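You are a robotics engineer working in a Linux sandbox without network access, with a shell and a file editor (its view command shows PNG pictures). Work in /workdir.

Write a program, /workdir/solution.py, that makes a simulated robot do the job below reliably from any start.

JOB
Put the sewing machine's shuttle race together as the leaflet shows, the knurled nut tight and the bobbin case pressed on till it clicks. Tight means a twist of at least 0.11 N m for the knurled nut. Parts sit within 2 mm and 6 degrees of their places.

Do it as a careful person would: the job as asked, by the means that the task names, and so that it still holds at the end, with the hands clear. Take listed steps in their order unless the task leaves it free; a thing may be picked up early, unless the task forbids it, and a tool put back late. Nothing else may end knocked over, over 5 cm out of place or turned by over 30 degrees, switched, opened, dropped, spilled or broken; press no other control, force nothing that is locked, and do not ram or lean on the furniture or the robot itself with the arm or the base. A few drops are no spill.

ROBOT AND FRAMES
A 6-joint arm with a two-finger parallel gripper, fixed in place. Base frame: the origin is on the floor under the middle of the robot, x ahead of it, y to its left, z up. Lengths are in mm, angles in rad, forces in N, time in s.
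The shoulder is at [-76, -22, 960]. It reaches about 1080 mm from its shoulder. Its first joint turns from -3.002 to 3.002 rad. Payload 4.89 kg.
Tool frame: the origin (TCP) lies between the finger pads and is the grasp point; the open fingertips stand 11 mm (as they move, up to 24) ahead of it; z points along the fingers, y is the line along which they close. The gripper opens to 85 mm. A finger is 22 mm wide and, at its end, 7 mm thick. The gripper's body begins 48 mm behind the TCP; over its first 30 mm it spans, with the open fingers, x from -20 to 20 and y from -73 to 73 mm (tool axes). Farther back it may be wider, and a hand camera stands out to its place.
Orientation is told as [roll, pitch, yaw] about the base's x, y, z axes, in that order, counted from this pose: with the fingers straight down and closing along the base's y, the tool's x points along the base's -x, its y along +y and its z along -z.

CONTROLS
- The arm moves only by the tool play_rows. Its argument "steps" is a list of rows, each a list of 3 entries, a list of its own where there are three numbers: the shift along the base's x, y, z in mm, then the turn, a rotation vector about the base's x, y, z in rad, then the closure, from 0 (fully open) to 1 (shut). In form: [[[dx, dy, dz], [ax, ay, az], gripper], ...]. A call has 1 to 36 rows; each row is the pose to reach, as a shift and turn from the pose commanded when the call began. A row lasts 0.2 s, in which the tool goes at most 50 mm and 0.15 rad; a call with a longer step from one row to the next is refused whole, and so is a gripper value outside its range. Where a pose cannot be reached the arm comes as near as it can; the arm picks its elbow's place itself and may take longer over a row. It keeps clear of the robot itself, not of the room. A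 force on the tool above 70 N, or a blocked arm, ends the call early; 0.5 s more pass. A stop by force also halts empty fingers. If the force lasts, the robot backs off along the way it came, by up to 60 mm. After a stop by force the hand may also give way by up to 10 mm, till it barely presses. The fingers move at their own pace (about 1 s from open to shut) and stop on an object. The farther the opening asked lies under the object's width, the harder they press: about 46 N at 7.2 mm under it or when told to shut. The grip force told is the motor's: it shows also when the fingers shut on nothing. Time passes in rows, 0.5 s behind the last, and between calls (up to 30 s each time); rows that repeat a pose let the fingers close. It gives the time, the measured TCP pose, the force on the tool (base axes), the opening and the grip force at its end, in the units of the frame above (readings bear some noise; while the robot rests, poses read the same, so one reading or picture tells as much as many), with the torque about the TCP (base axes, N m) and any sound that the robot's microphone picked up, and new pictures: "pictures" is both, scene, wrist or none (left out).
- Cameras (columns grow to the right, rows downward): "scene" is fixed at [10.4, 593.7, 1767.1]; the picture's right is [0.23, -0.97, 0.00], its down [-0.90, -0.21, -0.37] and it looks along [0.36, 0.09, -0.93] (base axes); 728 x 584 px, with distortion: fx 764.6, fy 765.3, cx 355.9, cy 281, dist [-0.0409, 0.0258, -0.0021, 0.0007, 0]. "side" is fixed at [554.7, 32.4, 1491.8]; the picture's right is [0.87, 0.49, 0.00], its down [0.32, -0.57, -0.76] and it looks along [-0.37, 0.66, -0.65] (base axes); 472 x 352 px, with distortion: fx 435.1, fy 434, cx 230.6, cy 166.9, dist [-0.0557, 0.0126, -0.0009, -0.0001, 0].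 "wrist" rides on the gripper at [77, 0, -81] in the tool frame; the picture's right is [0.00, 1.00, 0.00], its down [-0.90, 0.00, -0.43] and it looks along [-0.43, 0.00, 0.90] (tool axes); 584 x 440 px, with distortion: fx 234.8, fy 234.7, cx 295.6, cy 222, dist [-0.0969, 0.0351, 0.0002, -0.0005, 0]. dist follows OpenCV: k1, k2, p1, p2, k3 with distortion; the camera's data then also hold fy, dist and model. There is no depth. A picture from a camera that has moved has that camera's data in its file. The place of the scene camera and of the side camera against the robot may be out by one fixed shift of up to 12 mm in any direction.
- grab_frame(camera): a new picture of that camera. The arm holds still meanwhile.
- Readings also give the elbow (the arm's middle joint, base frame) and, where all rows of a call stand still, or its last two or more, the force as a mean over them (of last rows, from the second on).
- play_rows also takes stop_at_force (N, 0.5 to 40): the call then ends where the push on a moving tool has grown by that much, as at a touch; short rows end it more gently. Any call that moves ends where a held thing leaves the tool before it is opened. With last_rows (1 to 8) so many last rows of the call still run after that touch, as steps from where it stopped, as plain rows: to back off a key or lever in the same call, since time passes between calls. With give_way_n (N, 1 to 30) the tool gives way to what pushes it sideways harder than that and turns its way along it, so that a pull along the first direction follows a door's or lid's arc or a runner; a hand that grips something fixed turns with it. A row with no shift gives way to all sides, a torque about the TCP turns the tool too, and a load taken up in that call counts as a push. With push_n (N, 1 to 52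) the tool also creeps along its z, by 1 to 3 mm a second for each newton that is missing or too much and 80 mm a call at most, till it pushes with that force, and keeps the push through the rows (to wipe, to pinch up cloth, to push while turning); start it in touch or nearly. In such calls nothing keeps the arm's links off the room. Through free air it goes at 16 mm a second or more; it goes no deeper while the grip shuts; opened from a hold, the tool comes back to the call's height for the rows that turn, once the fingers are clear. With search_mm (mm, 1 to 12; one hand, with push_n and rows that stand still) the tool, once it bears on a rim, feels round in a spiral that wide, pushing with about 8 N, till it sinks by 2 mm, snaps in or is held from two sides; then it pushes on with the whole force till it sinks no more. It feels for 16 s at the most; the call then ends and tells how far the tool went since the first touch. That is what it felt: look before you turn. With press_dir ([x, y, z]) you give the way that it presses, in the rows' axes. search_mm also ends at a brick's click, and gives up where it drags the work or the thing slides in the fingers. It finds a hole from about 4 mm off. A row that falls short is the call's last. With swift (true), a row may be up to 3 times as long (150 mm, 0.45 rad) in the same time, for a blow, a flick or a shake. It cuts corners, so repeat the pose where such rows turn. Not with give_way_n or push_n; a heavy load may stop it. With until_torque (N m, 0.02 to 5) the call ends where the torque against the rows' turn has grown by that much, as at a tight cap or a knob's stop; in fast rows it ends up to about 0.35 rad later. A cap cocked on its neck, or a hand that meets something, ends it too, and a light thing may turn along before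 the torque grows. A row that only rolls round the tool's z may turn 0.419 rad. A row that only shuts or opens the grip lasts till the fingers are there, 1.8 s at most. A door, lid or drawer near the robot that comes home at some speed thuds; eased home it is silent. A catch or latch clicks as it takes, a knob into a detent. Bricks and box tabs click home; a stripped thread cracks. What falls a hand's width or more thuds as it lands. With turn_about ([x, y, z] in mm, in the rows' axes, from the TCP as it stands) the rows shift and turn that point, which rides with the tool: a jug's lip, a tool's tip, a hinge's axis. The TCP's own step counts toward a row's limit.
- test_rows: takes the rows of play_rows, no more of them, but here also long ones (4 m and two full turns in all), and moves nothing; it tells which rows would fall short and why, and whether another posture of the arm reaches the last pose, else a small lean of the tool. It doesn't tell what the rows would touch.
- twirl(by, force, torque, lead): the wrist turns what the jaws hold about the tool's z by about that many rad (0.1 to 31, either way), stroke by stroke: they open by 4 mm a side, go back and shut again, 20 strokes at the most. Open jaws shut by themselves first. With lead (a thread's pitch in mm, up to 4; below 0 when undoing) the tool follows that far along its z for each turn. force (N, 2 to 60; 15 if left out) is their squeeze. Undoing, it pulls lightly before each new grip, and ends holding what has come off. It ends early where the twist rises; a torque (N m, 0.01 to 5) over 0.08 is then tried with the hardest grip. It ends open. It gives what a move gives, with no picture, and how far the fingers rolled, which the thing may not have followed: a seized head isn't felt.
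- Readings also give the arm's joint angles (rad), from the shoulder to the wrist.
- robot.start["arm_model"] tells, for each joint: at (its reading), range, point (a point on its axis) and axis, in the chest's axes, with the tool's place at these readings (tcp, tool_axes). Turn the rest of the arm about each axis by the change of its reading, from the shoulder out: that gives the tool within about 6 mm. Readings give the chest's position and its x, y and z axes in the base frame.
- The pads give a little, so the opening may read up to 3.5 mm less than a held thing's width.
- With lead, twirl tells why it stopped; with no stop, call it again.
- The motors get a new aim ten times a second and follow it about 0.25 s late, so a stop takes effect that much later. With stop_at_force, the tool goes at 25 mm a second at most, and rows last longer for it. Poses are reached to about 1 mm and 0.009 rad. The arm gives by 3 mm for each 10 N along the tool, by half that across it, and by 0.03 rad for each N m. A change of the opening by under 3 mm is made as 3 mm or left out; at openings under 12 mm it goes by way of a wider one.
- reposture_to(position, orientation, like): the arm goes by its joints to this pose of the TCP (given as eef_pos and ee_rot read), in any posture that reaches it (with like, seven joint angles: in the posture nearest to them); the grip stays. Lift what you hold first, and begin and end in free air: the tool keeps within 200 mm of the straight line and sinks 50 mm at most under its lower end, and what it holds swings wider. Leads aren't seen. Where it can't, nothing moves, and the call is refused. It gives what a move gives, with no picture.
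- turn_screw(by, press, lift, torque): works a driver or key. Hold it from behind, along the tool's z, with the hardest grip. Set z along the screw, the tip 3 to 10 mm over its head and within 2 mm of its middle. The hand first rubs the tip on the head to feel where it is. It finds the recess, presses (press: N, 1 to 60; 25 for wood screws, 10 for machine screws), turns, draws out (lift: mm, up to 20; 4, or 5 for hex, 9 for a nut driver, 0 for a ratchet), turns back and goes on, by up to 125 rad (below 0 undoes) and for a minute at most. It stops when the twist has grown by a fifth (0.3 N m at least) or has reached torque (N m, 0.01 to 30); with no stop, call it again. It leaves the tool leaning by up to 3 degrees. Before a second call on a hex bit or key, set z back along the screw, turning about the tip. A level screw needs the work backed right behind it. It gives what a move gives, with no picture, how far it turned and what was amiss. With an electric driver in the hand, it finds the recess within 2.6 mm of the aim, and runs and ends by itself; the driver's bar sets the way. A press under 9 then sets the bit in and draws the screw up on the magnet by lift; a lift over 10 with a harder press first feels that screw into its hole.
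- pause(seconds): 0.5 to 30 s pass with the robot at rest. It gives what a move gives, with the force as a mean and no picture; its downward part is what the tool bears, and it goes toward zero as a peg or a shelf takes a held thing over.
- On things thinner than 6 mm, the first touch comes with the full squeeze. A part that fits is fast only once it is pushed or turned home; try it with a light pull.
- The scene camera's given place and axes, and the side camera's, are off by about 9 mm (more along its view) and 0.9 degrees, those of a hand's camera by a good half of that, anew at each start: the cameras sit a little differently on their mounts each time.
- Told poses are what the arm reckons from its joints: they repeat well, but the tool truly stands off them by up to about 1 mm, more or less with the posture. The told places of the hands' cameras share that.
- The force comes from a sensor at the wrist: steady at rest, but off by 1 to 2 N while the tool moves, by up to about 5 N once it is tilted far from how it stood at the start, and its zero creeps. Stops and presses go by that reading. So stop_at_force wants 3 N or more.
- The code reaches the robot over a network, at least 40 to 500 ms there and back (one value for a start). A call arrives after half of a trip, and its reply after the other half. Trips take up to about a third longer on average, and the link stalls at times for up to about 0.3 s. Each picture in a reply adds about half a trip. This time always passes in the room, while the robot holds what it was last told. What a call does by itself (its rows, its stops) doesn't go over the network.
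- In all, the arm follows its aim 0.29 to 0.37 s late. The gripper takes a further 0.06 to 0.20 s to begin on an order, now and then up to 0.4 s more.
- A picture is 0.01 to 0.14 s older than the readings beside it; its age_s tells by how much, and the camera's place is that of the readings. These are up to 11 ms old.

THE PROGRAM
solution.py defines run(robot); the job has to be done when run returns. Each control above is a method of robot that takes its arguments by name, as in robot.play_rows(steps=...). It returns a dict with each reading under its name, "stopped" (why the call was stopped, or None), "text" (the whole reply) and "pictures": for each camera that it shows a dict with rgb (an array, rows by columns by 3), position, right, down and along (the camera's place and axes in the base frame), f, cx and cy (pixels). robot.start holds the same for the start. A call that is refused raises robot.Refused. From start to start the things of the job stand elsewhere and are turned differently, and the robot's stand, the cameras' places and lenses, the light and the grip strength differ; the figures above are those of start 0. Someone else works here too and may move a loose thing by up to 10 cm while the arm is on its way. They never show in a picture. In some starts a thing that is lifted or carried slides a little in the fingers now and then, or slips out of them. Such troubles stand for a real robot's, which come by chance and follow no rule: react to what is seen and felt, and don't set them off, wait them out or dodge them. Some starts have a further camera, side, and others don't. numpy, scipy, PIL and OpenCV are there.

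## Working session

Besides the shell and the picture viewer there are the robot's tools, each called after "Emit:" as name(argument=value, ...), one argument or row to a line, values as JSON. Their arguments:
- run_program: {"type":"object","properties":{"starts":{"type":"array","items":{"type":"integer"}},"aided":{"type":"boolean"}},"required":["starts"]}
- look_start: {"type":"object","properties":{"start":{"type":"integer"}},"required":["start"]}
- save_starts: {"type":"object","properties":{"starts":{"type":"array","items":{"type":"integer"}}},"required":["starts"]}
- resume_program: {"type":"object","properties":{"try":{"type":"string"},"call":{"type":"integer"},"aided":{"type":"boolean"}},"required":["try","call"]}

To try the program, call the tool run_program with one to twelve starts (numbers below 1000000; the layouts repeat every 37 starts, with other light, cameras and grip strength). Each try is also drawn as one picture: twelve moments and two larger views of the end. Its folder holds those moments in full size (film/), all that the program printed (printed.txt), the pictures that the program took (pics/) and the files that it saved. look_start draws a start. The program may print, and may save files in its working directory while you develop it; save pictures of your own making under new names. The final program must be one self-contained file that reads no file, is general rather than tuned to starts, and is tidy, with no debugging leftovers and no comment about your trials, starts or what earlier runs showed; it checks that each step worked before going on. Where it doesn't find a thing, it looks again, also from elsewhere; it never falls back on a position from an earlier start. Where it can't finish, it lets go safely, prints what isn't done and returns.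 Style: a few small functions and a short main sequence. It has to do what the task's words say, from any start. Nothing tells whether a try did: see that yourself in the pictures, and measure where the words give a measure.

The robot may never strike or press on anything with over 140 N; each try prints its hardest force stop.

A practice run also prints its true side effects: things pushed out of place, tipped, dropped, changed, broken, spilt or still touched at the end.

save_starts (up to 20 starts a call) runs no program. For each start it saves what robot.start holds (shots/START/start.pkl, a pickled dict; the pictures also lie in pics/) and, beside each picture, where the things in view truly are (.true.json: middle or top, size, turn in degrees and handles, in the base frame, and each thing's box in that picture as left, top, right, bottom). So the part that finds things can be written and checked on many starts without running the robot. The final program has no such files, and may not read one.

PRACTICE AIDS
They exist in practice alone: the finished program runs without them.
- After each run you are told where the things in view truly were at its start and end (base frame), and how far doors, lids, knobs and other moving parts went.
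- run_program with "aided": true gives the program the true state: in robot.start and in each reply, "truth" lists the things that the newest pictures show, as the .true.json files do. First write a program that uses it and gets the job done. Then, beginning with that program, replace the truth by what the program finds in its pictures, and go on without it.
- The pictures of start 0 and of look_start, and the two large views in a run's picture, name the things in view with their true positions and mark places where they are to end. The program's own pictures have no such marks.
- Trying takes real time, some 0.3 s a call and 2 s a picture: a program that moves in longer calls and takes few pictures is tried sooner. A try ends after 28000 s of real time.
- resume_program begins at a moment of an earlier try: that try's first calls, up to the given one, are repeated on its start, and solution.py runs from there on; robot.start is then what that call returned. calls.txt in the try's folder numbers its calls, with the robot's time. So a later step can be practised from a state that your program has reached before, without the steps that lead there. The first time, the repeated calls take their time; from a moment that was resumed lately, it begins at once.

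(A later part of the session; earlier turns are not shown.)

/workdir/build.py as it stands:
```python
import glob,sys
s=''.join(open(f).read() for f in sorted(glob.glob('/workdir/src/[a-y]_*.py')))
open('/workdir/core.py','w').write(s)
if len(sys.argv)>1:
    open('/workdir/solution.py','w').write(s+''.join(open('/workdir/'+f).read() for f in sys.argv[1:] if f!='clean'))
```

```bash
cd /workdir && cat src/e_bench.py src/f_plan.py
```

```text
# ---------------------------------------------------------------- the bench

class Bench:
    """Knows where the board, the race and the parts are, and takes the hand about clear of them."""

    def __init__(self, arm):
        self.arm, self.board, self.race, self.surveyed = arm, None, None, False
        self.places, self.leads = {}, {}  # for loose parts: where each was last seen, and where else it may be
        self.fitted = {}                  # for fitted parts: the pose in the race's frame
        self.held = None                  # the pose, in the tool's frame, of the part that is carried

    def seat(self, part):
        """Where the part belongs. The bobbin and the case go by the part under them."""
        under = self.fitted.get({bobbin: hook, case: bobbin}.get(part), pose(part.seat))
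        return self.race @ pose((*under[:2, 3], part.seat[2]))

    def assembly(self):
        return [(RACE, self.race)] + [(part.shape, self.race @ frame) for part, frame in self.fitted.items()]

    def things(self, but=None):
        return [(ROOM, self.board), (LEAFLET, self.board @ LEAFLET_FOOT), (BLOCK, self.race), *self.assembly()[1:],
                *[(part.shape, frame) for part, frame in self.places.items() if part is not but]]

    def clearance(self, tools, points, but=None):
        """For a stack of tool poses: the least room around points of the hand and around the wrist."""
        spots = np.concatenate([apply(tools, points), self.arm.wrist(tools)[0]], 1)
        gaps = np.min([shape.distance(apply(inv(frame), spots)) for shape, frame in self.things(but)], 0)
        return np.minimum(gaps[:, :-3].min(1), gaps[:, -3:].min(1) - 70)

    def travel(self, goal, part=None):
        """Goes up, across and down to a pose. A part is carried low for as long as the way allows."""
        arm, points = self.arm, hull(self.arm.width, self.arm.width)
        if part:
            points = np.vstack([points, apply(self.held, part.shape.points[::6])])

        def raised(tool, level):
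            return arm.drawn_in(pose(max(level + self.board[2, 3] - apply(tool, points)[:, 2].min(), 0) * Z) @ tool)

        start, stops = arm.tool, []
        for level in range(20 if norm(goal[:2, 3] - start[:2, 3]) < 60 else 33, 150, 6):
            path = arm.path(raised(start, level), raised(goal, level), 10)
            blocked = self.clearance(np.array(path), points, part) < 6
            if not blocked.any():
                break
            last = path[max(blocked.argmax() - 2, 0)]
            if part and norm(last[:2, 3] - start[:2, 3]) > 60:
                start, stops = last, stops + [path[0], last]
        for via in stops + [path[0], path[-1], goal]:
            if norm(via - arm.tool) > 2 or via is goal and norm(via - path[-1]) > 0.01:
                if not arm.move(via):
                    raise Trouble("a move was stopped")

    def view(self, target, yaw, ahead, height, pitch=0):
        """Takes a picture from over a point, with the camera turned by yaw from the robot's side."""
        sideways = np.cross(unit((target - self.arm.shoulder) * (1, 1, 0)), Z)
        tools = np.array([
            pose(target, lean * sideways) @ pose(turn=(turn_of(self.board)[2] + np.pi / 2 + yaw) * Z)
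            @ pose((ahead, 0, height + higher), -pitch * Y) @ DOWN
            for higher in range(0, 80, 12) for lean in (0, 0.1, 0.2, 0.3, 0.45)])
        free = self.arm.reaches(tools) & (self.clearance(tools, hull(20, 85)) > 4)
        self.travel(tools[free.argmax()] if free.any() else self.arm.drawn_in(tools[-1]))
        return self.arm.look()

    def spot_board(self):
        """A rough pose of the board from the scene camera."""
        view, hits = View(self.arm.robot.grab_frame(camera="scene")["pictures"]["scene"]), []
        for level in range(680, 861, 30):
            centre = view.eye + view.pose[:3, 2] * (level - view.eye[2]) / view.pose[2, 2]
            facing = np.arctan2(centre[1], centre[0]) - np.pi / 2
            hits += sweep(BENCH, [view], [pose(centre, (facing + a * DEG) * Z) for a in range(-75, 76, 3)], 300, 3.5)[:1]
        return refine(BENCH, max(hits, key=lambda hit: hit[0])[1], [view], (8, 6, 4, 3, 2), (20, 20, 20, 0, 0, 0.1))

    def survey(self):
        """Measures the board, the race and the hand camera's mount from close by."""
        for yaw in (0, 0.6, -0.6, 0):
            if not self.fitted and not self.places:
                self.board = self.race = self.spot_board()
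            views = [self.view(self.board[:3, 3], yaw, 10, 200)]
            guesses = [self.board @ pose(rise * Z, a * DEG * Z) for rise in range(-48, 49, 6) for a in (-2, 0, 2)]
            board = sweep(BENCH, views, guesses, 70, 2)[0][1]
            board = refine(BENCH, board, views, (8, 6, 4, 3, 2), (20, 20, 20, 0.01, 0.01, 0.05))
            race = sweep(RACE, views, [board @ pose(turn=a * DEG * Z) for a in range(-180, 180, 5)], 130, 1.5)
            race = max((refine(RACE, guess, views, (4, 3, 2), (9, 9, 0, 0, 0, 0.1), board)
                        for guess in (board, race[0][1], race[0][1] @ pose(turn=np.pi * Z))),
                       key=lambda frame: agreement(RACE, frame, views) + 0.05 * (frame[:3, 0] @ board[:3, 0]))
            trace("rough", agreement(BOARD, board, views), agreement(RACE, race, views), inv(board) @ race)
            if agreement(BOARD, board, views) > 0.25:
                self.board, self.race = [pose((*f[:2, 3], board[2, 3]), heading(f) * Z) for f in (board, race)]
                views += [self.view(self.race[:3, 3], *viewpoint)
                          for viewpoint in ((-1.4, 20, 80), (0, -20, 90, 0.5), (0, 45, 80), (1.4, 20, 80))]
                race, board, mount = calibrate(self.race, self.board, views)
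                if min(agreement(RACE, race, [view]) for view in views[1:]) > 0.27:
                    self.race, self.board, self.arm.mount, self.surveyed = race, board, mount, True
                    trace("survey", [round(float(agreement(RACE, race, [view])), 2) for view in views], self, inv(board) @ race)
                    return
        raise Lost("the race is nowhere to be seen")

    def track(self, views):
        """Follows the race, which stands loose on the board."""
        guesses = [self.race @ pose(turn=a * DEG * Z) for a in range(-6, 7, 2)]
        race = max((refine(RACE, guess, views, (3, 2, 1.5), (2, 2, 0, 0, 0, 0.02))
                    for guess in (self.race, sweep(RACE, views, guesses, 12, 1)[0][1])),
                   key=lambda frame: agreement(RACE, frame, views))
        trace("race", inv(self.race) @ race, agreement(RACE, race, views))
        self.surveyed = agreement(RACE, race, views) > 0.27
        if not self.surveyed:
            raise Trouble("the race has moved")
        self.race = race

    def scan(self, yaw):
        """Looks over the table, and notes for each loose part the places where it may be, likeliest first."""
        loose, sightings = [part for part in PARTS if part not in self.fitted], []
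        stations = [(220, -50), (220, 90), (0, 90), (0, -50), (-220, -50), (-220, 90)]
        for x, y in [(220, 200), (390, 110), (390, -40)] * bool(yaw) + stations:
            view = self.view(apply(self.board, (x, y, 0)), yaw, 35, 135)
            for spot in view.spots([(BOARD, self.board), *self.assembly()], self.board[2, 3]):
                u, v, _ = apply(inv(self.board), spot)
                if abs(u - x) < 118 and abs(v - y) < 78:
                    frames = [glimpse(part, view, spot - 3 * Z) for part in loose]
                    sightings += [(likeness(part, frame, [view]) * min(1, part.shape.radius / 20) ** 0.25, part, frame)
                                  for part, frame in zip(loose, frames)]
        self.places, self.leads, spare = {}, {part: [] for part in loose}, []
        for _, part, frame in sorted(sightings, key=lambda sighting: -sighting[0]):
            if any(norm(frame[:2, 3] - place[:2, 3]) < other.shape.radius + 5 for other, place in self.places.items()):
                spare.append((part, frame))
            else:
                self.places.setdefault(part, frame)
                self.leads[part].append(frame)
        for part, frame in spare:
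            self.leads[part].append(frame)

    def inspect(self, part, guess):
        """Looks at a place from three sides; the part's pose if it is there."""
        middle = apply(guess, part.shape.middle)
        on_race = (np.abs(apply(inv(self.race), middle)[:2]) < (55, 35)).all()
        ground = np.append(middle[:2], self.board[2, 3] + 28 * on_race)
        yaws = (-1.4, 0, 1.4) if self.arm.roll(self.arm.tool) > 0 else (1.4, 0, -1.4)
        views = [self.view(ground, yaw, 22, 54) for yaw in yaws]
        if on_race:
            for view in views:
                view.screens += self.assembly()
            self.track(views)
        for view in views:
            view.screens[1:] = self.assembly() + [(BOARD, self.board)]
        frame = identify(part, views, ground)
        trace("inspect", part, frame, likeness(part, frame, views))
        return frame if likeness(part, frame, views) > part.proof else None

    def find(self, part):
        """Looks where the part was last seen, then all over the table and the race, also from other sides."""
        if not self.surveyed:
            self.survey()
        for yaw in (None, 0, 0.8, -0.8):
            if yaw is None:
                guesses = [self.places[part]] if part in self.places else []
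            else:
                self.scan(yaw)
                guesses = self.leads[part][:4 if yaw else 2] + [self.race @ pose(x * X) for x in (0, -40, 40)]
            self.places.pop(part, None)
            for i, guess in enumerate(guesses):
                if all(norm(guess[:2, 3] - other[:2, 3]) > 15 for other in guesses[:i]):
                    frame = self.inspect(part, guess)
                    if frame is not None:
                        self.places[part] = frame
                        return frame
        raise Lost(f"the {part.name} is nowhere to be seen")


# ---------------------------------------------------------------- choosing a grip

GAPE = 11  # how much wider than a part the fingers open for it


def open_grips(bench, part, frame):
    """The grips by which the part can be taken where it lies: poses in its frame, widths and costs."""
    poses, widths, lengths = map(np.array, zip(*part.grips))
    tools, room = frame @ poses, np.full(len(poses), -1.0)
    usable = (tools[:, 2, 2] < -0.4) & bench.arm.reaches(tools) & bench.arm.reaches(pose(50 * Z) @ tools)
    for width in set(widths):
        pick = np.flatnonzero(usable & (widths == width))
        points = apply(inv(poses[pick]), part.shape.points[::2])
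        pick = pick[fingers(width + 2.6, width + GAPE).distance(points).min(1, initial=9) > 1.1]
        room[pick] = bench.clearance(tools[pick], hull(width, width + GAPE), part)
    costs = (8 * angle_between(tools[:, :3, 2], -Z) ** 2 + 20 * np.abs(tools[:, 2, 1]) ** 2
             - np.minimum(lengths, 10) - np.minimum(room, 3) + 0.1 * bench.arm.roll(tools) ** 2)
    return poses[room > 1.2], widths[room > 1.2], costs[room > 1.2]


def best_pair(bench, part, options, goals, wanted, gape):
    """The cheapest (grip, width, goal) with room for the hand at a goal turned much as wanted, or None."""
    poses, widths, costs = options
    tools = goals[:, None] @ poses
    costs = (costs + 8 * angle_between(tools[..., :3, 2], -Z) ** 2 + 20 * np.abs(tools[..., 2, 1]) ** 2
             + 0.3 * tools[..., :3, 0] @ bench.race[:3, 1] + norm(turn_of(goals @ inv(wanted)), axis=1)[:, None])
    usable = (tools[..., 2, 2] < -0.4) & bench.arm.reaches(tools) & bench.arm.reaches(pose(50 * Z) @ tools)
    order = np.argwhere(usable)[np.argsort(costs[usable])]
    for start in range(0, min(len(order), 9000), 600):
        goal, grip = order[start:start + 600].T
        room = np.zeros(len(grip))
        for width in set(widths[grip]):
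            same = widths[grip] == width
            room[same] = bench.clearance(tools[goal, grip][same], hull(width, width + gape), part)
        if (room > 1.2).any():
            best = np.where(room > 1.2, costs[goal, grip] - np.minimum(room, 2.5), np.inf).argmin()
            return poses[grip[best]], widths[grip[best]], goals[goal[best]]
    return None


def free_spot(bench, part, near):
    """A roomy place on the front of the board, to put a part down and take it anew."""
    spots = apply(bench.board, [(x, y, 0) for x in (-130, -115, 100, 115, 130, 145) for y in (-55, -40, -25, -10)])
    points = np.vstack([apply(frame, shape.points) for shape, frame in bench.things(part)])
    taken = points[np.abs(points[:, 2] - bench.board[2, 3] - 10) < 9]
    return max(spots, key=lambda spot: min(norm((taken - spot)[:, :2], axis=1).min(), part.shape.radius + 22)
               - 0.02 * norm(spot - near))


def plan(bench, part, frame):
    """A grip, its width, where to take the part, and whether that is its seat or a stop to turn it at."""
    options = poses, widths, costs = open_grips(bench, part, frame)
    slant, seat = angle_between(poses[:, :3, 2], -Z), bench.seat(part)
    straight = slant < (0.01 if part is nut else 0.3)
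    if not part.keyed:
        seat = seat @ pose(turn=heading(inv(seat) @ frame) * Z)
    seats = np.array([seat @ pose(turn=a * DEG * Z) for a in ([0] if part.keyed else AROUND)])
    found = best_pair(bench, part, (poses[straight], widths[straight], (costs + 8 * slant)[straight]), seats, seat, 7)
    if found:
        return (*found, True)
    spot, headings, sideways = pose(free_spot(bench, part, frame[:3, 3]), turn_of(bench.board)), range(0, 360, 30), (-75, -60, 60, 75)
    for goals in (attitudes(part.shape, [0]), attitudes(part.shape, [part.tipping / 2], headings, ASKEW),
                  attitudes(part.shape, [part.tipping], headings, ASKEW),
                  attitudes(part.shape, [90], sideways, (-115, -90, 90, 115)),
                  attitudes(part.shape, [90], range(-90, 91, 15), (-115, -90, -50, 0, 50, 90, 115)),
                  attitudes(part.shape, [180])):
        found = best_pair(bench, part, options, spot @ goals, seat, GAPE)
        if found:
            return (*found, False)
    raise Lost(f"the hand cannot get at the {part.name}")
```

```bash
cd /workdir && cat src/g_steps.py src/y_trace.py
```

```text
# ---------------------------------------------------------------- handling a part

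def grasp(bench, part, frame, grip, width):
    """Shuts the fingers on the part, after a last look that it still lies there."""
    arm = bench.arm
    arm.open_to(width + GAPE)
    bench.travel(frame @ grip @ pose(-18 * Z))
    view = arm.look(bench.assembly())
    seen = refine(part.shape, frame, [view], (3, 2, 1.5), (0.5, 0.5, 0.2, 0.005, 0.005, 0.01))
    trace("before pick", part, seen, agreement(part.shape, seen, [view]), inv(frame) @ seen)
    if agreement(part.shape, seen, [view]) < 0.8 * part.proof:
        raise Trouble(f"the {part.name} is no longer where it was")
    if not arm.move(seen @ grip, 6, stop_at_force=6):
        raise Trouble(f"the fingers met something on their way to the {part.name}")
    arm.open_to(0)
    if not arm.holds() or abs(arm.width - width) > 2.5:
        raise Trouble(f"the fingers missed the {part.name}")
    arm.look()
    off = inv(arm.tool) @ seen @ grip
    trace("gripped", part, off, arm.width)
    return pose(off[:3, 3] * (1, 0, 1), turn_of(off) * Y) @ inv(grip)


def in_hand(bench, part, view):
    """Updates the part's pose in the fingers. It counts as slid only where the picture clearly says so."""
    tool, shape = bench.arm.tool, part.shape
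    if not bench.arm.holds():
        raise Trouble(f"the {part.name} slipped out")

    def best(starts, reaches, slack):
        return max((refine(shape, start, [view], reaches, slack, tool) for start in starts),
                   key=lambda frame: merit(part, frame, [view]))

    spins = (0, -0.1, 0.1, -0.2, 0.2) if part.keyed else (0,)
    kept = best([tool @ bench.held @ pose(turn=spin * Z) for spin in spins],
                (2.5, 1.5, 1.5), (0.25, 0.4, 0.1, 0.003, 0.005, 0.05))
    pivot = apply(tool, (lead(bench.arm.width) - 5) * Z)
    slid = best([turned(tool @ pose((x, 0, z)) @ inv(tool) @ kept, pivot, pitch * tool[:3, 1]) for x, z, pitch in
                 ((0, 0, 0), (2.5, 0, 0), (-2.5, 0, 0), (0, 3, 0), (0, 6, 0), (0, 0, 0.2), (0, 0, -0.2))],
                (4, 3, 2, 1.5), (1.5, 0.4, 1.5, 0.003, 0.03, 0.05))
    points = view.edges(shape, kept)[0]
    shift = norm(view.project(apply(slid, points)) - view.project(apply(kept, points)), axis=1).mean()
    trace("in hand", part, kept, agreement(shape, kept, [view]), merit(part, kept, [view]), inv(tool) @ kept @ inv(bench.held),
          "slid", slid, agreement(shape, slid, [view]), merit(part, slid, [view]), shift)
    frame = slid if shift > 1.1 and merit(part, slid, [view]) > 1.25 * merit(part, kept, [view]) else kept
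    if agreement(shape, frame, [view]) < 0.7 * part.proof:
        raise Trouble(f"the {part.name} has slid in the fingers")
    bench.held = inv(tool) @ frame


def hover(bench, part, goal, height):
    """Carries the part to over a goal, and looks at how it sits in the fingers."""
    bench.travel(pose(height * Z) @ goal @ inv(bench.held), part)
    view = bench.arm.look(bench.assembly())
    in_hand(bench, part, view)
    view.screens.append((part.shape, bench.arm.tool @ bench.held))
    return view


def lower(arm, goal, start):
    """Lowers the tool slowly from an offset till it bears; gives how far over the goal that is."""
    shares = np.arange(start[2] - 0.8, -4, -1.2) / start[2]
    arm.play([pose(share * start) @ goal for share in shares], arm.tool, stop_at_force=4)
    return arm.tool[2, 3] - goal[2, 3]


def let_go(bench, gape=GAPE):
    """Opens a little, backs away along the fingers and upward, then opens fully."""
    arm, bench.held = bench.arm, None
    if arm.holds():
        arm.open_to(arm.width + gape)
    arm.move(arm.drawn_in(pose(8 * Z) @ arm.tool @ pose(-25 * Z)), 12)
    arm.open_to(85.3)


def set_down(bench, part, goal):
    hover(bench, part, goal, 14)
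    trace("set down", part, goal, lower(bench.arm, goal @ inv(bench.held), 13 * Z))
    bench.places[part] = goal
    let_go(bench)


def insert(bench, part, turn):
    """Lowers the part onto its seat, feeling for the way in if it catches."""
    arm = bench.arm
    for _ in range(3):
        bench.track([hover(bench, part, bench.seat(part) @ turn, part.entry + 7)])
        seated = bench.seat(part) @ turn @ inv(bench.held)
        aside = -0.7 * (part is hook) * bench.race[:3, 1]  # the hook has play toward the driver only
        for height in (4.5, 2):
            arm.move(pose(aside + (part.entry + height) * Z) @ seated, 8)
            arm.look()
            trace("aim", inv(seated) @ pose(-aside) @ arm.tool)
        left = lower(arm, seated, aside + (part.entry + 2) * Z)
        arm.look()
        trace("left", left, inv(seated) @ arm.tool)
        if left > part.last + 1.5 and arm.holds():
            arm.stay(5, push_n=9, search_mm=2.5)
            left = arm.tool[2, 3] - seated[2, 3]
            arm.look()
            trace("left after search", left, inv(seated) @ arm.tool)
        trace("down", part, arm.tool @ bench.held)
        if left < part.last + 3 and arm.holds():
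            bench.places[part] = bench.seat(part)
            return
    raise Trouble(f"the {part.name} does not go onto its seat")


def tighten(bench):
    """Runs the gripped nut down its thread; True if the twist rose to well over what is asked."""
    bench.held = None
    return any(bench.arm.twirl(by=31, torque=0.16, lead=0.8)["stopped"] for _ in range(4))


def retighten(bench, frame, askew):
    """Takes hold of the nut on its stud and tightens it, or takes it off again if it went on askew."""
    held = grasp(bench, nut, frame, *plan(bench, nut, frame)[:2])
    if not askew:
        return tighten(bench)
    for _ in range(4):
        bench.arm.twirl(by=-31, torque=0.4, lead=-0.8)
        if bench.arm.holds():
            bench.held = held
            break
    return False


def clicked(arm):
    return "snap" in arm.heard or "click" in arm.heard


def press(bench, frame):
    """Presses the case on with the shut fingertips, ever harder; True if it clicked."""
    arm = bench.arm
    top = arm.aimed(apply(frame, 17 * Z) + lead(0) * Z, -Z, 0)
    arm.open_to(0)
    bench.travel(pose(8 * Z) @ top)
    trace("touch case", lower(arm, top, 8 * Z))
    for push in (14, 24, 34, 44, 52):
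        if not clicked(arm):
            arm.stay(5, push_n=push)
    arm.move(pose(20 * Z) @ arm.tool, 8)
    return clicked(arm)


def bring(bench, part, frame):
    """Takes the part to its seat, or to the board for a better grip; True if it came fast on its seat."""
    arm = bench.arm
    grip, width, goal, home = plan(bench, part, frame)
    trace("plan", part, "tool", frame @ grip, "width", width, "goal", goal, home)
    held = grasp(bench, part, frame, grip, width)
    if not arm.move(pose(12 * Z) @ arm.tool, 6, stop_at_force=7):
        raise Trouble(f"the {part.name} does not come up")
    bench.held, arm.heard = held, ""
    if not home:
        set_down(bench, part, goal)
        return False
    insert(bench, part, inv(bench.seat(part)) @ goal)
    fast = tighten(bench) if part is nut else clicked(arm)
    let_go(bench, 7)
    return fast


def clear_hand(bench, part):
    """Puts down what is still carried after a mishap, notes where it should lie, and opens the hand."""
    arm = bench.arm
    if bench.held is not None:
        if arm.holds():
            arm.move(arm.drawn_in(pose(20 * Z) @ arm.tool), 8, stop_at_force=7)
            middle = apply(arm.tool @ bench.held, part.shape.middle)
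            bench.travel(pose(free_spot(bench, part, middle) + 40 * Z - middle) @ arm.tool, part)
            arm.move(pose(-45 * Z) @ arm.tool, 5, stop_at_force=4)
        bench.places[part] = arm.tool @ bench.held
    if arm.closure:
        let_go(bench)


def height_on_seat(bench, part, frame):
    """How far the part stands over its seat; endless if it is not in line with it."""
    off = inv(bench.race @ pose(part.seat)) @ frame
    aside, twist = (1.3, 3.2) if part is hook else (1.8, 5) if not part.last else (2.5, 8)
    in_line = norm(off[:2, 3]) < aside and max(angle_between(off[:3, 2], Z), part.keyed * abs(heading(off))) < twist * DEG
    return abs(off[2, 3]) if in_line else np.inf


def fit(bench, part):
    """Brings one part to its seat, and tries anew from wherever a mishap leaves it."""
    fast = pressed = False
    for _ in range(16):
        try:
            clear_hand(bench, part)
            frame = bench.find(part)
            height = height_on_seat(bench, part, frame)
            if height < 1.5 and (fast or not part.last):
                trace("SEATED", part, frame, inv(bench.race) @ frame)
                bench.fitted[part] = inv(bench.race) @ bench.places.pop(part)
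                return
            if part is nut and height < 7:
                fast = retighten(bench, frame, fast)
            elif part is case and height < 3.3 and not pressed:
                fast, pressed = press(bench, frame), True
            else:
                fast, pressed = bring(bench, part, frame), False
        except Trouble as trouble:
            trace("TROUBLE", trouble)
            print(f"Trying again: {trouble}.")
    raise Lost(f"the {part.name} would not go on")


def run(robot):
    bench = Bench(Arm(robot))
    for part in PARTS:
        try:
            fit(bench, part)
        except (Lost, robot.Refused) as reason:
            print(f"Stopped: {reason}. Not done:", ", ".join(p.name for p in PARTS if p not in bench.fitted))
            with suppress(Trouble, robot.Refused):
                clear_hand(bench, part)
            break
    else:
        print("The shuttle race is together.")
    bench.arm.move(bench.arm.drawn_in(pose(80 * Z) @ bench.arm.tool))


def trace(*a):
    pass
```

```bash
cd /workdir && grep -n "class Lost" src/*.py; tail -8 src/d_arm.py; head -5 src/e_bench.py
```

```text
src/d_arm.py:9:class Lost(Exception):
src/d_arm.py:107:class Lost(Exception):
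        eyepieces = np.array(self.eyepieces)
        self.tool = view.told @ inv(pose(eyepieces[:, :3, 3].mean(0), turn_of(eyepieces).mean(0)))
        view.screens = [(fingers(self.width, self.width), self.tool), *screens]
        return view


class Lost(Exception):
    """Something that the job needs cannot be found or reached."""


# ---------------------------------------------------------------- the bench

class Bench:
```

```bash
cd /workdir && head -n 104 src/d_arm.py > /tmp/d && mv /tmp/d src/d_arm.py && tail -4 src/d_arm.py && python3 build.py dev.py && python3 -c "import solution" && rm -f log.txt
```

```text
        eyepieces = np.array(self.eyepieces)
        self.tool = view.told @ inv(pose(eyepieces[:, :3, 3].mean(0), turn_of(eyepieces).mean(0)))
        view.screens = [(fingers(self.width, self.width), self.tool), *screens]
        return view
```

Emit:
run_program(
  starts=[5,15,17,2,24,31,13,18,1,7,21,28],
  aided=true,
)

```text
start 5: the program ran to its end; ended at 847 s after 292 calls; force stops 0; side effects: none; picture: runs/010_start5/film.png
truly, at the start (base frame, mm): shuttle hook middle [416.0, 439.0, 777.0], turned -107.0 degrees; orange bobbin middle [343.0, 583.0, 781.0], turned -45.0 degrees; race ring middle [525.0, 390.0, 773.0], turned 179.0 degrees; knurled nut middle [683.0, 505.0, 766.0], turned 35.0 degrees; bobbin case middle [516.0, 588.0, 776.0], turned -131.0 degrees; shuttle race block middle [449.0, 548.0, 792.0], turned -45.0 degrees; shuttle race work board middle [442.0, 541.0, 768.0], turned -45.0 degrees
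truly, at the end (base frame, mm): shuttle hook middle [452.0, 551.0, 803.0], turned -47.0 degrees; orange bobbin middle [449.0, 549.0, 806.0], turned -43.0 degrees; race ring middle [450.0, 549.0, 809.0], turned -45.0 degrees; knurled nut middle [423.0, 575.0, 816.0], turned 24.0 degrees; bobbin case middle [454.0, 554.0, 809.0], turned -44.0 degrees; shuttle race block middle [449.0, 548.0, 792.0], turned -45.0 degrees; shuttle race work board middle [442.0, 541.0, 768.0], turned -45.0 degrees; shuttle race leaflet middle [558.0, 785.0, 891.0], turned -45.0 degrees; left table drawer middle [362.0, 644.0, 666.0], slid to 0.0 (shut 0.0, open 240.0); phone pouch middle [839.0, 639.0, 765.0], its own corners [[702.0, 553.0, 759.0], [768.0, 486.0, 759.0], [965.0, 673.0, 761.0], [886.0, 779.0, 764.0]], 100% lying open
truly, parts that move: left table drawer slides from 0 (shut) to 240 (open) mm: 0 at the start, 0 to 0 on the way, 0 at the end; table leaf turns from 0 (shut) to 119 (open) degrees: -0 at the start, -0 to -0 on the way, -0 at the end; needle bar slides from -3 (shut) to 29 (open) mm: 29 at the start, 29 to 29 on the way, 29 at the end; thread tension dial turns from -120 (shut) to 120 (open) degrees: 0 at the start, 0 to 0 on the way, 0 at the end; presser foot slides from 0 (shut) to 10 (open) mm: 1 at the start, 1 to 1 on the way, 1 at the end; slide plate slides from 0 (shut) to 52 (open) mm: 0 at the start, 0 to 0 on the way, 0 at the end; thread take-up lever slides from -35 (shut) to 12 (open) mm: -35 at the start, -35 to -35 on the way, -35 at the end
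Trying again: a move was stopped.
The shuttle race is together.
calls 292 pics 108 clock 847.3 cpu 145

start 15: the program ran to its end; ended at 897 s after 302 calls; force stops 0; side effects: none; picture: runs/010_start15/film.png
truly, at the start (base frame, mm): shuttle hook middle [937.0, -21.0, 782.0], turned -157.0 degrees; orange bobbin middle [855.0, 220.0, 781.0], turned -90.0 degrees; race ring middle [1000.0, 126.0, 772.0], turned -90.0 degrees; knurled nut middle [870.0, -93.0, 767.0], turned 1.0 degrees; bobbin case middle [844.0, -3.0, 776.0], turned 76.0 degrees
truly, at the end (base frame, mm): shuttle hook middle [909.0, 120.0, 803.0], turned -89.0 degrees; orange bobbin middle [906.0, 120.0, 806.0], turned -83.0 degrees; race ring middle [905.0, 120.0, 809.0], turned -90.0 degrees; knurled nut middle [905.0, 158.0, 816.0], turned 42.0 degrees; bobbin case middle [913.0, 120.0, 809.0], turned -91.0 degrees; shuttle race block middle [905.0, 120.0, 792.0], turned -90.0 degrees; shuttle race work board middle [895.0, 120.0, 768.0], turned -90.0 degrees; shuttle race leaflet middle [1150.0, 210.0, 891.0], turned -90.0 degrees; left table drawer middle [911.0, 250.0, 666.0], slid to 0.0 (shut 0.0, open 240.0); phone pouch middle [1245.0, -91.0, 765.0], its own corners [[1087.0, -56.0, 759.0], [1087.0, -150.0, 759.0], [1358.0, -157.0, 761.0], [1377.0, -26.0, 764.0]], 100% lying open
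truly, parts that move: left table drawer slides from 0 (shut) to 240 (open) mm: 0 at the start, 0 to 0 on the way, 0 at the end; table leaf turns from 0 (shut) to 119 (open) degrees: -0 at the start, -0 to -0 on the way, -0 at the end; thread take-up lever slides from -35 (shut) to 12 (open) mm: -35 at the start, -35 to -35 on the way, -35 at the end; needle bar slides from -3 (shut) to 29 (open) mm: 29 at the start, 29 to 29 on the way, 29 at the end; thread tension dial turns from -120 (shut) to 120 (open) degrees: 0 at the start, 0 to 0 on the way, 0 at the end; foot pressure screw turns from -180 (shut) to 180 (open) degrees: 0 at the start, 0 to 0 on the way, 0 at the end; slide plate slides from 0 (shut) to 52 (open) mm: 0 at the start, 0 to 0 on the way, 0 at the end; presser foot slides from 0 (shut) to 10 (open) mm: 1 at the start, 1 to 1 on the way, 1 at the end
Trying again: a move was stopped.
Trying again: a move was stopped.
The shuttle race is together.
calls 302 pics 99 clock 897.0 cpu 129

start 17: the program ran to its end; ended at 372 s after 168 calls; force stops 0; side effects: none; picture: runs/010_start17/film.png
truly, at the start (base frame, mm): shuttle hook middle [400.0, 626.0, 777.0], turned -98.0 degrees; orange bobbin middle [378.0, 689.0, 781.0], turned -45.0 degrees; race ring middle [612.0, 670.0, 770.0], turned -41.0 degrees; knurled nut middle [533.0, 468.0, 775.0], turned 177.0 degrees; bobbin case middle [407.0, 795.0, 777.0], turned 21.0 degrees
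truly, at the end (base frame, mm): shuttle hook middle [487.0, 656.0, 803.0], turned -45.0 degrees; orange bobbin middle [484.0, 653.0, 806.0], turned -44.0 degrees; race ring middle [485.0, 654.0, 809.0], turned -45.0 degrees; knurled nut middle [533.0, 468.0, 775.0], turned 177.0 degrees; bobbin case middle [407.0, 795.0, 777.0], turned 21.0 degrees; shuttle race block middle [484.0, 654.0, 792.0], turned -45.0 degrees; shuttle race work board middle [477.0, 647.0, 768.0], turned -45.0 degrees; shuttle race leaflet middle [594.0, 891.0, 891.0], turned -45.0 degrees; left table drawer middle [397.0, 750.0, 666.0], slid to 0.0 (shut 0.0, open 240.0); phone pouch middle [874.0, 745.0, 765.0], its own corners [[737.0, 659.0, 759.0], [804.0, 592.0, 759.0], [1000.0, 779.0, 761.0], [921.0, 885.0, 764.0]], 100% lying open
truly, parts that move: left table drawer slides from 0 (shut) to 240 (open) mm: 0 at the start, 0 to 0 on the way, 0 at the end; table leaf turns from 0 (shut) to 119 (open) degrees: -0 at the start, -0 to -0 on the way, -0 at the end; needle bar slides from -3 (shut) to 29 (open) mm: 29 at the start, 29 to 29 on the way, 29 at the end; thread tension dial turns from -120 (shut) to 120 (open) degrees: 0 at the start, 0 to 0 on the way, 0 at the end; foot pressure screw turns from -180 (shut) to 180 (open) degrees: 0 at the start, 0 to 0 on the way, 0 at the end; presser foot slides from 0 (shut) to 10 (open) mm: 1 at the start, 1 to 1 on the way, 1 at the end; slide plate slides from 0 (shut) to 52 (open) mm: 0 at the start, 0 to 0 on the way, 0 at the end; stitch length lever turns from 30 (shut) to -28 (open) degrees: 22 at the start, 22 to 22 on the way, 22 at the end
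Trying again: the race has moved.
Stopped: the race is nowhere to be seen. Not done: race ring, knurled nut, bobbin case
calls 168 pics 68 clock 371.9 cpu 69

start 2: the program ran to its end; ended at 704 s after 241 calls; force stops 0; side effects: none; picture: runs/010_start2/film.png
truly, at the start (base frame, mm): shuttle hook middle [680.0, 427.0, 777.0], turned 23.0 degrees; orange bobbin middle [484.0, 654.0, 781.0], turned -45.0 degrees; race ring middle [770.0, 506.0, 771.0], turned -137.0 degrees; knurled nut middle [589.0, 500.0, 775.0], turned 1.0 degrees; bobbin case middle [379.0, 744.0, 767.0], turned -125.0 degrees
truly, at the end (base frame, mm): shuttle hook middle [593.0, 621.0, 803.0], turned -46.0 degrees; orange bobbin middle [590.0, 618.0, 806.0], turned -45.0 degrees; race ring middle [590.0, 619.0, 809.0], turned -45.0 degrees; knurled nut middle [563.0, 645.0, 816.0], turned -7.0 degrees; bobbin case middle [636.0, 509.0, 777.0], turned 75.0 degrees; shuttle race block middle [590.0, 619.0, 792.0], turned -45.0 degrees; shuttle race work board middle [583.0, 612.0, 768.0], turned -45.0 degrees; shuttle race leaflet middle [705.0, 849.0, 891.0], turned -44.0 degrees; left table drawer middle [503.0, 715.0, 666.0], slid to 0.0 (shut 0.0, open 240.0); phone pouch middle [980.0, 710.0, 765.0], its own corners [[843.0, 623.0, 759.0], [910.0, 557.0, 759.0], [1106.0, 744.0, 761.0], [1027.0, 849.0, 764.0]], 100% lying open
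truly, parts that move: left table drawer slides from 0 (shut) to 240 (open) mm: 0 at the start, 0 to 0 on the way, 0 at the end; table leaf turns from 0 (shut) to 119 (open) degrees: -0 at the start, -0 to -0 on the way, -0 at the end; slide plate slides from 0 (shut) to 52 (open) mm: 0 at the start, 0 to 0 on the way, 0 at the end; presser foot slides from 0 (shut) to 10 (open) mm: 1 at the start, 1 to 1 on the way, 1 at the end; stitch length lever turns from 30 (shut) to -28 (open) degrees: 22 at the start, 22 to 22 on the way, 22 at the end; needle bar slides from -3 (shut) to 29 (open) mm: 29 at the start, 29 to 29 on the way, 29 at the end; thread take-up lever slides from -35 (shut) to 12 (open) mm: -35 at the start, -35 to -35 on the way, -35 at the end; thread tension dial turns from -120 (shut) to 120 (open) degrees: 0 at the start, 0 to 0 on the way, 0 at the end
Trying again: a move was stopped.
Stopped: row 1 steps farther than a row can; nothing moved. Not done: bobbin case
calls 240 pics 89 clock 704.3 cpu 106

start 24: the program ran to its end; ended at 909 s after 314 calls; force stops 0; side effects: none; picture: runs/010_start24/film.png
truly, at the start (base frame, mm): shuttle hook middle [209.0, 717.0, 768.0], turned 82.0 degrees; orange bobbin middle [308.0, 619.0, 781.0], turned -45.0 degrees; race ring middle [528.0, 417.0, 773.0], turned 93.0 degrees; knurled nut middle [489.0, 633.0, 775.0], turned -58.0 degrees; bobbin case middle [402.0, 787.0, 767.0], turned -136.0 degrees; shuttle race block middle [414.0, 583.0, 792.0], turned -45.0 degrees; shuttle race work board middle [407.0, 576.0, 768.0], turned -45.0 degrees
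truly, at the end (base frame, mm): shuttle hook middle [416.0, 586.0, 803.0], turned -47.0 degrees; orange bobbin middle [414.0, 584.0, 806.0], turned -45.0 degrees; race ring middle [414.0, 583.0, 809.0], turned -45.0 degrees; knurled nut middle [387.0, 610.0, 816.0], turned -83.0 degrees; bobbin case middle [419.0, 589.0, 809.0], turned -45.0 degrees; shuttle race block middle [414.0, 583.0, 792.0], turned -45.0 degrees; shuttle race work board middle [407.0, 576.0, 768.0], turned -45.0 degrees; shuttle race leaflet middle [523.0, 822.0, 891.0], turned -45.0 degrees; left table drawer middle [326.0, 680.0, 666.0], slid to 0.0 (shut 0.0, open 240.0)
truly, parts that move: left table drawer slides from 0 (shut) to 240 (open) mm: 0 at the start, 0 to 0 on the way, 0 at the end; table leaf turns from 0 (shut) to 119 (open) degrees: -0 at the start, -0 to -0 on the way, -0 at the end; needle bar slides from -3 (shut) to 29 (open) mm: 29 at the start, 29 to 29 on the way, 29 at the end; presser foot slides from 0 (shut) to 10 (open) mm: 1 at the start, 1 to 1 on the way, 1 at the end; thread take-up lever slides from -35 (shut) to 12 (open) mm: -35 at the start, -35 to -35 on the way, -35 at the end; thread tension dial turns from -120 (shut) to 120 (open) degrees: 0 at the start, 0 to 0 on the way, 0 at the end
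The shuttle race is together.
calls 314 pics 110 clock 909.3 cpu 137

start 31: the program ran to its end; ended at 1015 s after 340 calls; force stops 0; side effects: none; picture: runs/010_start31/film.png
truly, at the start (base frame, mm): shuttle hook middle [173.0, 749.0, 768.0], turned 32.0 degrees; orange bobbin middle [272.0, 654.0, 781.0], turned -45.0 degrees; race ring middle [460.0, 413.0, 772.0], turned -23.0 degrees; knurled nut middle [385.0, 461.0, 775.0], turned 122.0 degrees; bobbin case middle [264.0, 837.0, 768.0], turned 55.0 degrees; shuttle race block middle [378.0, 619.0, 792.0], turned -45.0 degrees; shuttle race work board middle [371.0, 612.0, 768.0], turned -45.0 degrees
truly, at the end (base frame, mm): shuttle hook middle [382.0, 622.0, 803.0], turned -46.0 degrees; orange bobbin middle [379.0, 620.0, 806.0], turned -46.0 degrees; race ring middle [379.0, 619.0, 809.0], turned -45.0 degrees; knurled nut middle [352.0, 646.0, 816.0], turned 104.0 degrees; bobbin case middle [384.0, 625.0, 809.0], turned -45.0 degrees; shuttle race block middle [379.0, 619.0, 792.0], turned -45.0 degrees; shuttle race work board middle [371.0, 612.0, 768.0], turned -45.0 degrees; shuttle race leaflet middle [488.0, 856.0, 891.0], turned -45.0 degrees; left table drawer middle [291.0, 715.0, 666.0], slid to 0.0 (shut 0.0, open 240.0)
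truly, parts that move: left table drawer slides from 0 (shut) to 240 (open) mm: 0 at the start, 0 to 0 on the way, 0 at the end; table leaf turns from 0 (shut) to 119 (open) degrees: -0 at the start, -0 to -0 on the way, -0 at the end; needle bar slides from -3 (shut) to 29 (open) mm: 29 at the start, 29 to 29 on the way, 29 at the end; stitch length lever turns from 30 (shut) to -28 (open) degrees: 22 at the start, 22 to 22 on the way, 22 at the end; thread tension dial turns from -120 (shut) to 120 (open) degrees: 0 at the start, 0 to 0 on the way, 0 at the end; presser foot slides from 0 (shut) to 10 (open) mm: 1 at the start, 1 to 1 on the way, 1 at the end; slide plate slides from 0 (shut) to 52 (open) mm: 0 at the start, 0 to 0 on the way, 0 at the end
Trying again: the shuttle hook is no longer where it was.
The shuttle race is together.
calls 340 pics 128 clock 1015.3 cpu 207

start 13: the program ran to its end; ended at 711 s after 250 calls; force stops 0; side effects: none; picture: runs/010_start13/film.png
truly, at the start (base frame, mm): shuttle hook middle [232.0, 807.0, 768.0], turned 127.0 degrees; orange bobbin middle [272.0, 654.0, 781.0], turned -45.0 degrees; race ring middle [489.0, 518.0, 778.0], turned -85.0 degrees; knurled nut middle [335.0, 515.0, 775.0], turned 126.0 degrees; bobbin case middle [311.0, 713.0, 779.0], turned -142.0 degrees
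truly, at the end (base frame, mm): shuttle hook middle [381.0, 621.0, 803.0], turned -44.0 degrees; orange bobbin middle [378.0, 619.0, 806.0], turned -58.0 degrees; race ring middle [378.0, 618.0, 809.0], turned -45.0 degrees; knurled nut middle [351.0, 645.0, 816.0], turned 107.0 degrees; bobbin case middle [383.0, 623.0, 809.0], turned -45.0 degrees; shuttle race block middle [378.0, 619.0, 792.0], turned -45.0 degrees; shuttle race work board middle [371.0, 612.0, 768.0], turned -45.0 degrees; shuttle race leaflet middle [488.0, 856.0, 891.0], turned -45.0 degrees; left table drawer middle [291.0, 715.0, 666.0], slid to 0.0 (shut 0.0, open 240.0)
truly, parts that move: left table drawer slides from 0 (shut) to 240 (open) mm: 0 at the start, 0 to 0 on the way, 0 at the end; table leaf turns from 0 (shut) to 119 (open) degrees: -0 at the start, -0 to -0 on the way, -0 at the end; thread take-up lever slides from -35 (shut) to 12 (open) mm: -35 at the start, -35 to -35 on the way, -35 at the end; needle bar slides from -3 (shut) to 29 (open) mm: 29 at the start, 29 to 29 on the way, 29 at the end; thread tension dial turns from -120 (shut) to 120 (open) degrees: 0 at the start, 0 to 0 on the way, 0 at the end; foot pressure screw turns from -180 (shut) to 180 (open) degrees: 0 at the start, 0 to 0 on the way, 0 at the end; presser foot slides from 0 (shut) to 10 (open) mm: 1 at the start, 1 to 1 on the way, 1 at the end; slide plate slides from 0 (shut) to 52 (open) mm: 0 at the start, 0 to 0 on the way, 0 at the end
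The shuttle race is together.
calls 250 pics 93 clock 711.1 cpu 125

start 18: the program ran to its end; ended at 679 s after 235 calls; force stops 0; side effects: none; picture: runs/010_start18/film.png
truly, at the start (base frame, mm): shuttle hook middle [440.0, 888.0, 777.0], turned -68.0 degrees; orange bobbin middle [413.0, 725.0, 781.0], turned -45.0 degrees; race ring middle [689.0, 650.0, 773.0], turned -64.0 degrees; knurled nut middle [577.0, 531.0, 775.0], turned -11.0 degrees; bobbin case middle [467.0, 612.0, 776.0], turned -70.0 degrees
truly, at the end (base frame, mm): shuttle hook middle [522.0, 692.0, 803.0], turned -42.0 degrees; orange bobbin middle [520.0, 690.0, 806.0], turned -40.0 degrees; race ring middle [520.0, 690.0, 809.0], turned -45.0 degrees; knurled nut middle [493.0, 717.0, 816.0], turned -15.0 degrees; bobbin case middle [524.0, 694.0, 809.0], turned -45.0 degrees; shuttle race block middle [520.0, 690.0, 792.0], turned -45.0 degrees; shuttle race work board middle [513.0, 683.0, 768.0], turned -45.0 degrees; shuttle race leaflet middle [632.0, 923.0, 891.0], turned -44.0 degrees; left table drawer middle [432.0, 786.0, 666.0], slid to 0.0 (shut 0.0, open 240.0)
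truly, parts that move: left table drawer slides from 0 (shut) to 240 (open) mm: 0 at the start, 0 to 0 on the way, 0 at the end; table leaf turns from 0 (shut) to 119 (open) degrees: -0 at the start, -0 to -0 on the way, -0 at the end; foot pressure screw turns from -180 (shut) to 180 (open) degrees: 0 at the start, 0 to 0 on the way, 0 at the end; needle bar slides from -3 (shut) to 29 (open) mm: 29 at the start, 29 to 29 on the way, 29 at the end; presser foot slides from 0 (shut) to 10 (open) mm: 1 at the start, 1 to 1 on the way, 1 at the end; thread take-up lever slides from -35 (shut) to 12 (open) mm: -35 at the start, -35 to -35 on the way, -35 at the end; thread tension dial turns from -120 (shut) to 120 (open) degrees: 0 at the start, 0 to 0 on the way, 0 at the end
The shuttle race is together.
calls 235 pics 83 clock 679.3 cpu 115

start 1: the program ran to its end; ended at 887 s after 269 calls; force stops 0; side effects: none; picture: runs/010_start1/film.png
truly, at the start (base frame, mm): shuttle hook middle [807.0, 185.0, 777.0], turned -178.0 degrees; orange bobbin middle [855.0, 220.0, 781.0], turned -90.0 degrees; race ring middle [841.0, -105.0, 770.0], turned 77.0 degrees; knurled nut middle [813.0, -8.0, 775.0], turned 30.0 degrees; bobbin case middle [967.0, 313.0, 776.0], turned 132.0 degrees
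truly, at the end (base frame, mm): shuttle hook middle [910.0, 121.0, 803.0], turned -89.0 degrees; orange bobbin middle [906.0, 120.0, 806.0], turned -85.0 degrees; race ring middle [905.0, 120.0, 809.0], turned -90.0 degrees; knurled nut middle [905.0, 159.0, 816.0], turned 12.0 degrees; bobbin case middle [913.0, 120.0, 809.0], turned -90.0 degrees; shuttle race block middle [905.0, 121.0, 792.0], turned -90.0 degrees; shuttle race work board middle [895.0, 120.0, 768.0], turned -90.0 degrees; shuttle race leaflet middle [1150.0, 210.0, 891.0], turned -90.0 degrees; left table drawer middle [911.0, 250.0, 666.0], slid to 0.0 (shut 0.0, open 240.0)
truly, parts that move: left table drawer slides from 0 (shut) to 240 (open) mm: 0 at the start, 0 to 0 on the way, 0 at the end; table leaf turns from 0 (shut) to 119 (open) degrees: -0 at the start, -0 to -0 on the way, -0 at the end; needle bar slides from -3 (shut) to 29 (open) mm: 29 at the start, 29 to 29 on the way, 29 at the end; presser foot slides from 0 (shut) to 10 (open) mm: 1 at the start, 1 to 1 on the way, 1 at the end; stitch length lever turns from 30 (shut) to -28 (open) degrees: 22 at the start, 22 to 22 on the way, 22 at the end
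Trying again: the knurled nut does not come up.
The shuttle race is together.
calls 269 pics 96 clock 886.8 cpu 119

start 7: the program ran to its end; ended at 376 s after 171 calls; force stops 0; side effects: none; picture: runs/010_start7/film.png
truly, at the start (base frame, mm): shuttle hook middle [522.0, 711.0, 768.0], turned -53.0 degrees; orange bobbin middle [307.0, 690.0, 781.0], turned -45.0 degrees; race ring middle [564.0, 519.0, 773.0], turned 166.0 degrees; knurled nut middle [435.0, 728.0, 775.0], turned 115.0 degrees; bobbin case middle [224.0, 783.0, 767.0], turned 118.0 degrees; shuttle race block middle [413.0, 654.0, 792.0], turned -45.0 degrees; shuttle race work board middle [406.0, 647.0, 768.0], turned -45.0 degrees
truly, at the end (base frame, mm): shuttle hook middle [416.0, 657.0, 803.0], turned -46.0 degrees; orange bobbin middle [413.0, 654.0, 806.0], turned -46.0 degrees; race ring middle [413.0, 655.0, 809.0], turned -45.0 degrees; knurled nut middle [435.0, 729.0, 775.0], turned 115.0 degrees; bobbin case middle [224.0, 783.0, 767.0], turned 118.0 degrees; shuttle race block middle [413.0, 654.0, 792.0], turned -45.0 degrees; shuttle race work board middle [406.0, 647.0, 768.0], turned -45.0 degrees; shuttle race leaflet middle [523.0, 891.0, 891.0], turned -45.0 degrees; left table drawer middle [326.0, 751.0, 666.0], slid to 0.0 (shut 0.0, open 240.0); phone pouch middle [803.0, 746.0, 765.0], its own corners [[666.0, 659.0, 759.0], [733.0, 592.0, 759.0], [929.0, 779.0, 761.0], [850.0, 885.0, 764.0]], 100% lying open
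truly, parts that move: left table drawer slides from 0 (shut) to 240 (open) mm: 0 at the start, 0 to 0 on the way, 0 at the end; table leaf turns from 0 (shut) to 119 (open) degrees: -0 at the start, -0 to -0 on the way, -0 at the end; needle bar slides from -3 (shut) to 29 (open) mm: 29 at the start, 29 to 29 on the way, 29 at the end; presser foot slides from 0 (shut) to 10 (open) mm: 1 at the start, 1 to 1 on the way, 1 at the end; slide plate slides from 0 (shut) to 52 (open) mm: 0 at the start, 0 to 0 on the way, 0 at the end; stitch length lever turns from 30 (shut) to -28 (open) degrees: 22 at the start, 22 to 22 on the way, 22 at the end
Trying again: the race has moved.
Stopped: the race is nowhere to be seen. Not done: race ring, knurled nut, bobbin case
calls 171 pics 68 clock 376.3 cpu 70

start 21: the program ran to its end; ended at 742 s after 259 calls; force stops 0; side effects: none; picture: runs/010_start21/film.png
truly, at the start (base frame, mm): shuttle hook middle [532.0, 785.0, 777.0], turned -113.0 degrees; orange bobbin middle [449.0, 689.0, 781.0], turned -45.0 degrees; race ring middle [640.0, 556.0, 777.0], turned 86.0 degrees; knurled nut middle [770.0, 497.0, 766.0], turned 42.0 degrees; bobbin case middle [412.0, 838.0, 767.0], turned 82.0 degrees
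truly, at the end (base frame, mm): shuttle hook middle [557.0, 655.0, 803.0], turned -45.0 degrees; orange bobbin middle [555.0, 652.0, 806.0], turned -41.0 degrees; race ring middle [555.0, 654.0, 809.0], turned -45.0 degrees; knurled nut middle [527.0, 680.0, 816.0], turned 41.0 degrees; bobbin case middle [559.0, 658.0, 809.0], turned -44.0 degrees; shuttle race block middle [555.0, 654.0, 792.0], turned -44.0 degrees; shuttle race work board middle [548.0, 647.0, 768.0], turned -45.0 degrees; shuttle race leaflet middle [664.0, 891.0, 891.0], turned -45.0 degrees; left table drawer middle [468.0, 750.0, 666.0], slid to 0.0 (shut 0.0, open 240.0)
truly, parts that move: left table drawer slides from 0 (shut) to 240 (open) mm: 0 at the start, 0 to 0 on the way, 0 at the end; table leaf turns from 0 (shut) to 119 (open) degrees: -0 at the start, -0 to -0 on the way, -0 at the end; needle bar slides from -3 (shut) to 29 (open) mm: 29 at the start, 29 to 29 on the way, 29 at the end; thread tension dial turns from -120 (shut) to 120 (open) degrees: 0 at the start, 0 to 0 on the way, 0 at the end; presser foot slides from 0 (shut) to 10 (open) mm: 1 at the start, 1 to 1 on the way, 1 at the end
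The shuttle race is together.
calls 259 pics 93 clock 742.1 cpu 129

start 28: the program ran to its end; ended at 664 s after 221 calls; force stops 0; side effects: none; picture: runs/010_start28/film.png
truly, at the start (base frame, mm): shuttle hook middle [469.0, 712.0, 777.0], turned -148.0 degrees; orange bobbin middle [343.0, 654.0, 781.0], turned -45.0 degrees; race ring middle [564.0, 411.0, 769.0], turned 9.0 degrees; knurled nut middle [670.0, 607.0, 766.0], turned -105.0 degrees; bobbin case middle [346.0, 782.0, 776.0], turned -146.0 degrees
truly, at the end (base frame, mm): shuttle hook middle [452.0, 621.0, 803.0], turned -46.0 degrees; orange bobbin middle [449.0, 619.0, 806.0], turned -45.0 degrees; race ring middle [450.0, 619.0, 809.0], turned -45.0 degrees; knurled nut middle [422.0, 645.0, 816.0], turned -118.0 degrees; bobbin case middle [454.0, 624.0, 809.0], turned -44.0 degrees; shuttle race block middle [449.0, 618.0, 792.0], turned -45.0 degrees; shuttle race work board middle [442.0, 612.0, 768.0], turned -45.0 degrees; shuttle race leaflet middle [558.0, 856.0, 891.0], turned -45.0 degrees; left table drawer middle [362.0, 715.0, 666.0], slid to 0.0 (shut 0.0, open 240.0); phone pouch middle [839.0, 710.0, 765.0], its own corners [[702.0, 623.0, 759.0], [768.0, 557.0, 759.0], [965.0, 744.0, 761.0], [886.0, 849.0, 764.0]], 100% lying open
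truly, parts that move: left table drawer slides from 0 (shut) to 240 (open) mm: 0 at the start, 0 to 0 on the way, 0 at the end; table leaf turns from 0 (shut) to 119 (open) degrees: -0 at the start, -0 to -0 on the way, -0 at the end; thread take-up lever slides from -35 (shut) to 12 (open) mm: -35 at the start, -35 to -35 on the way, -35 at the end; needle bar slides from -3 (shut) to 29 (open) mm: 29 at the start, 29 to 29 on the way, 29 at the end; thread tension dial turns from -120 (shut) to 120 (open) degrees: 0 at the start, 0 to 0 on the way, 0 at the end; presser foot slides from 0 (shut) to 10 (open) mm: 1 at the start, 1 to 1 on the way, 1 at the end; slide plate slides from 0 (shut) to 52 (open) mm: 0 at the start, 0 to 0 on the way, 0 at the end; stitch length lever turns from 30 (shut) to -28 (open) degrees: 22 at the start, 22 to 22 on the way, 22 at the end
The shuttle race is together.
calls 221 pics 77 clock 663.9 cpu 103
```

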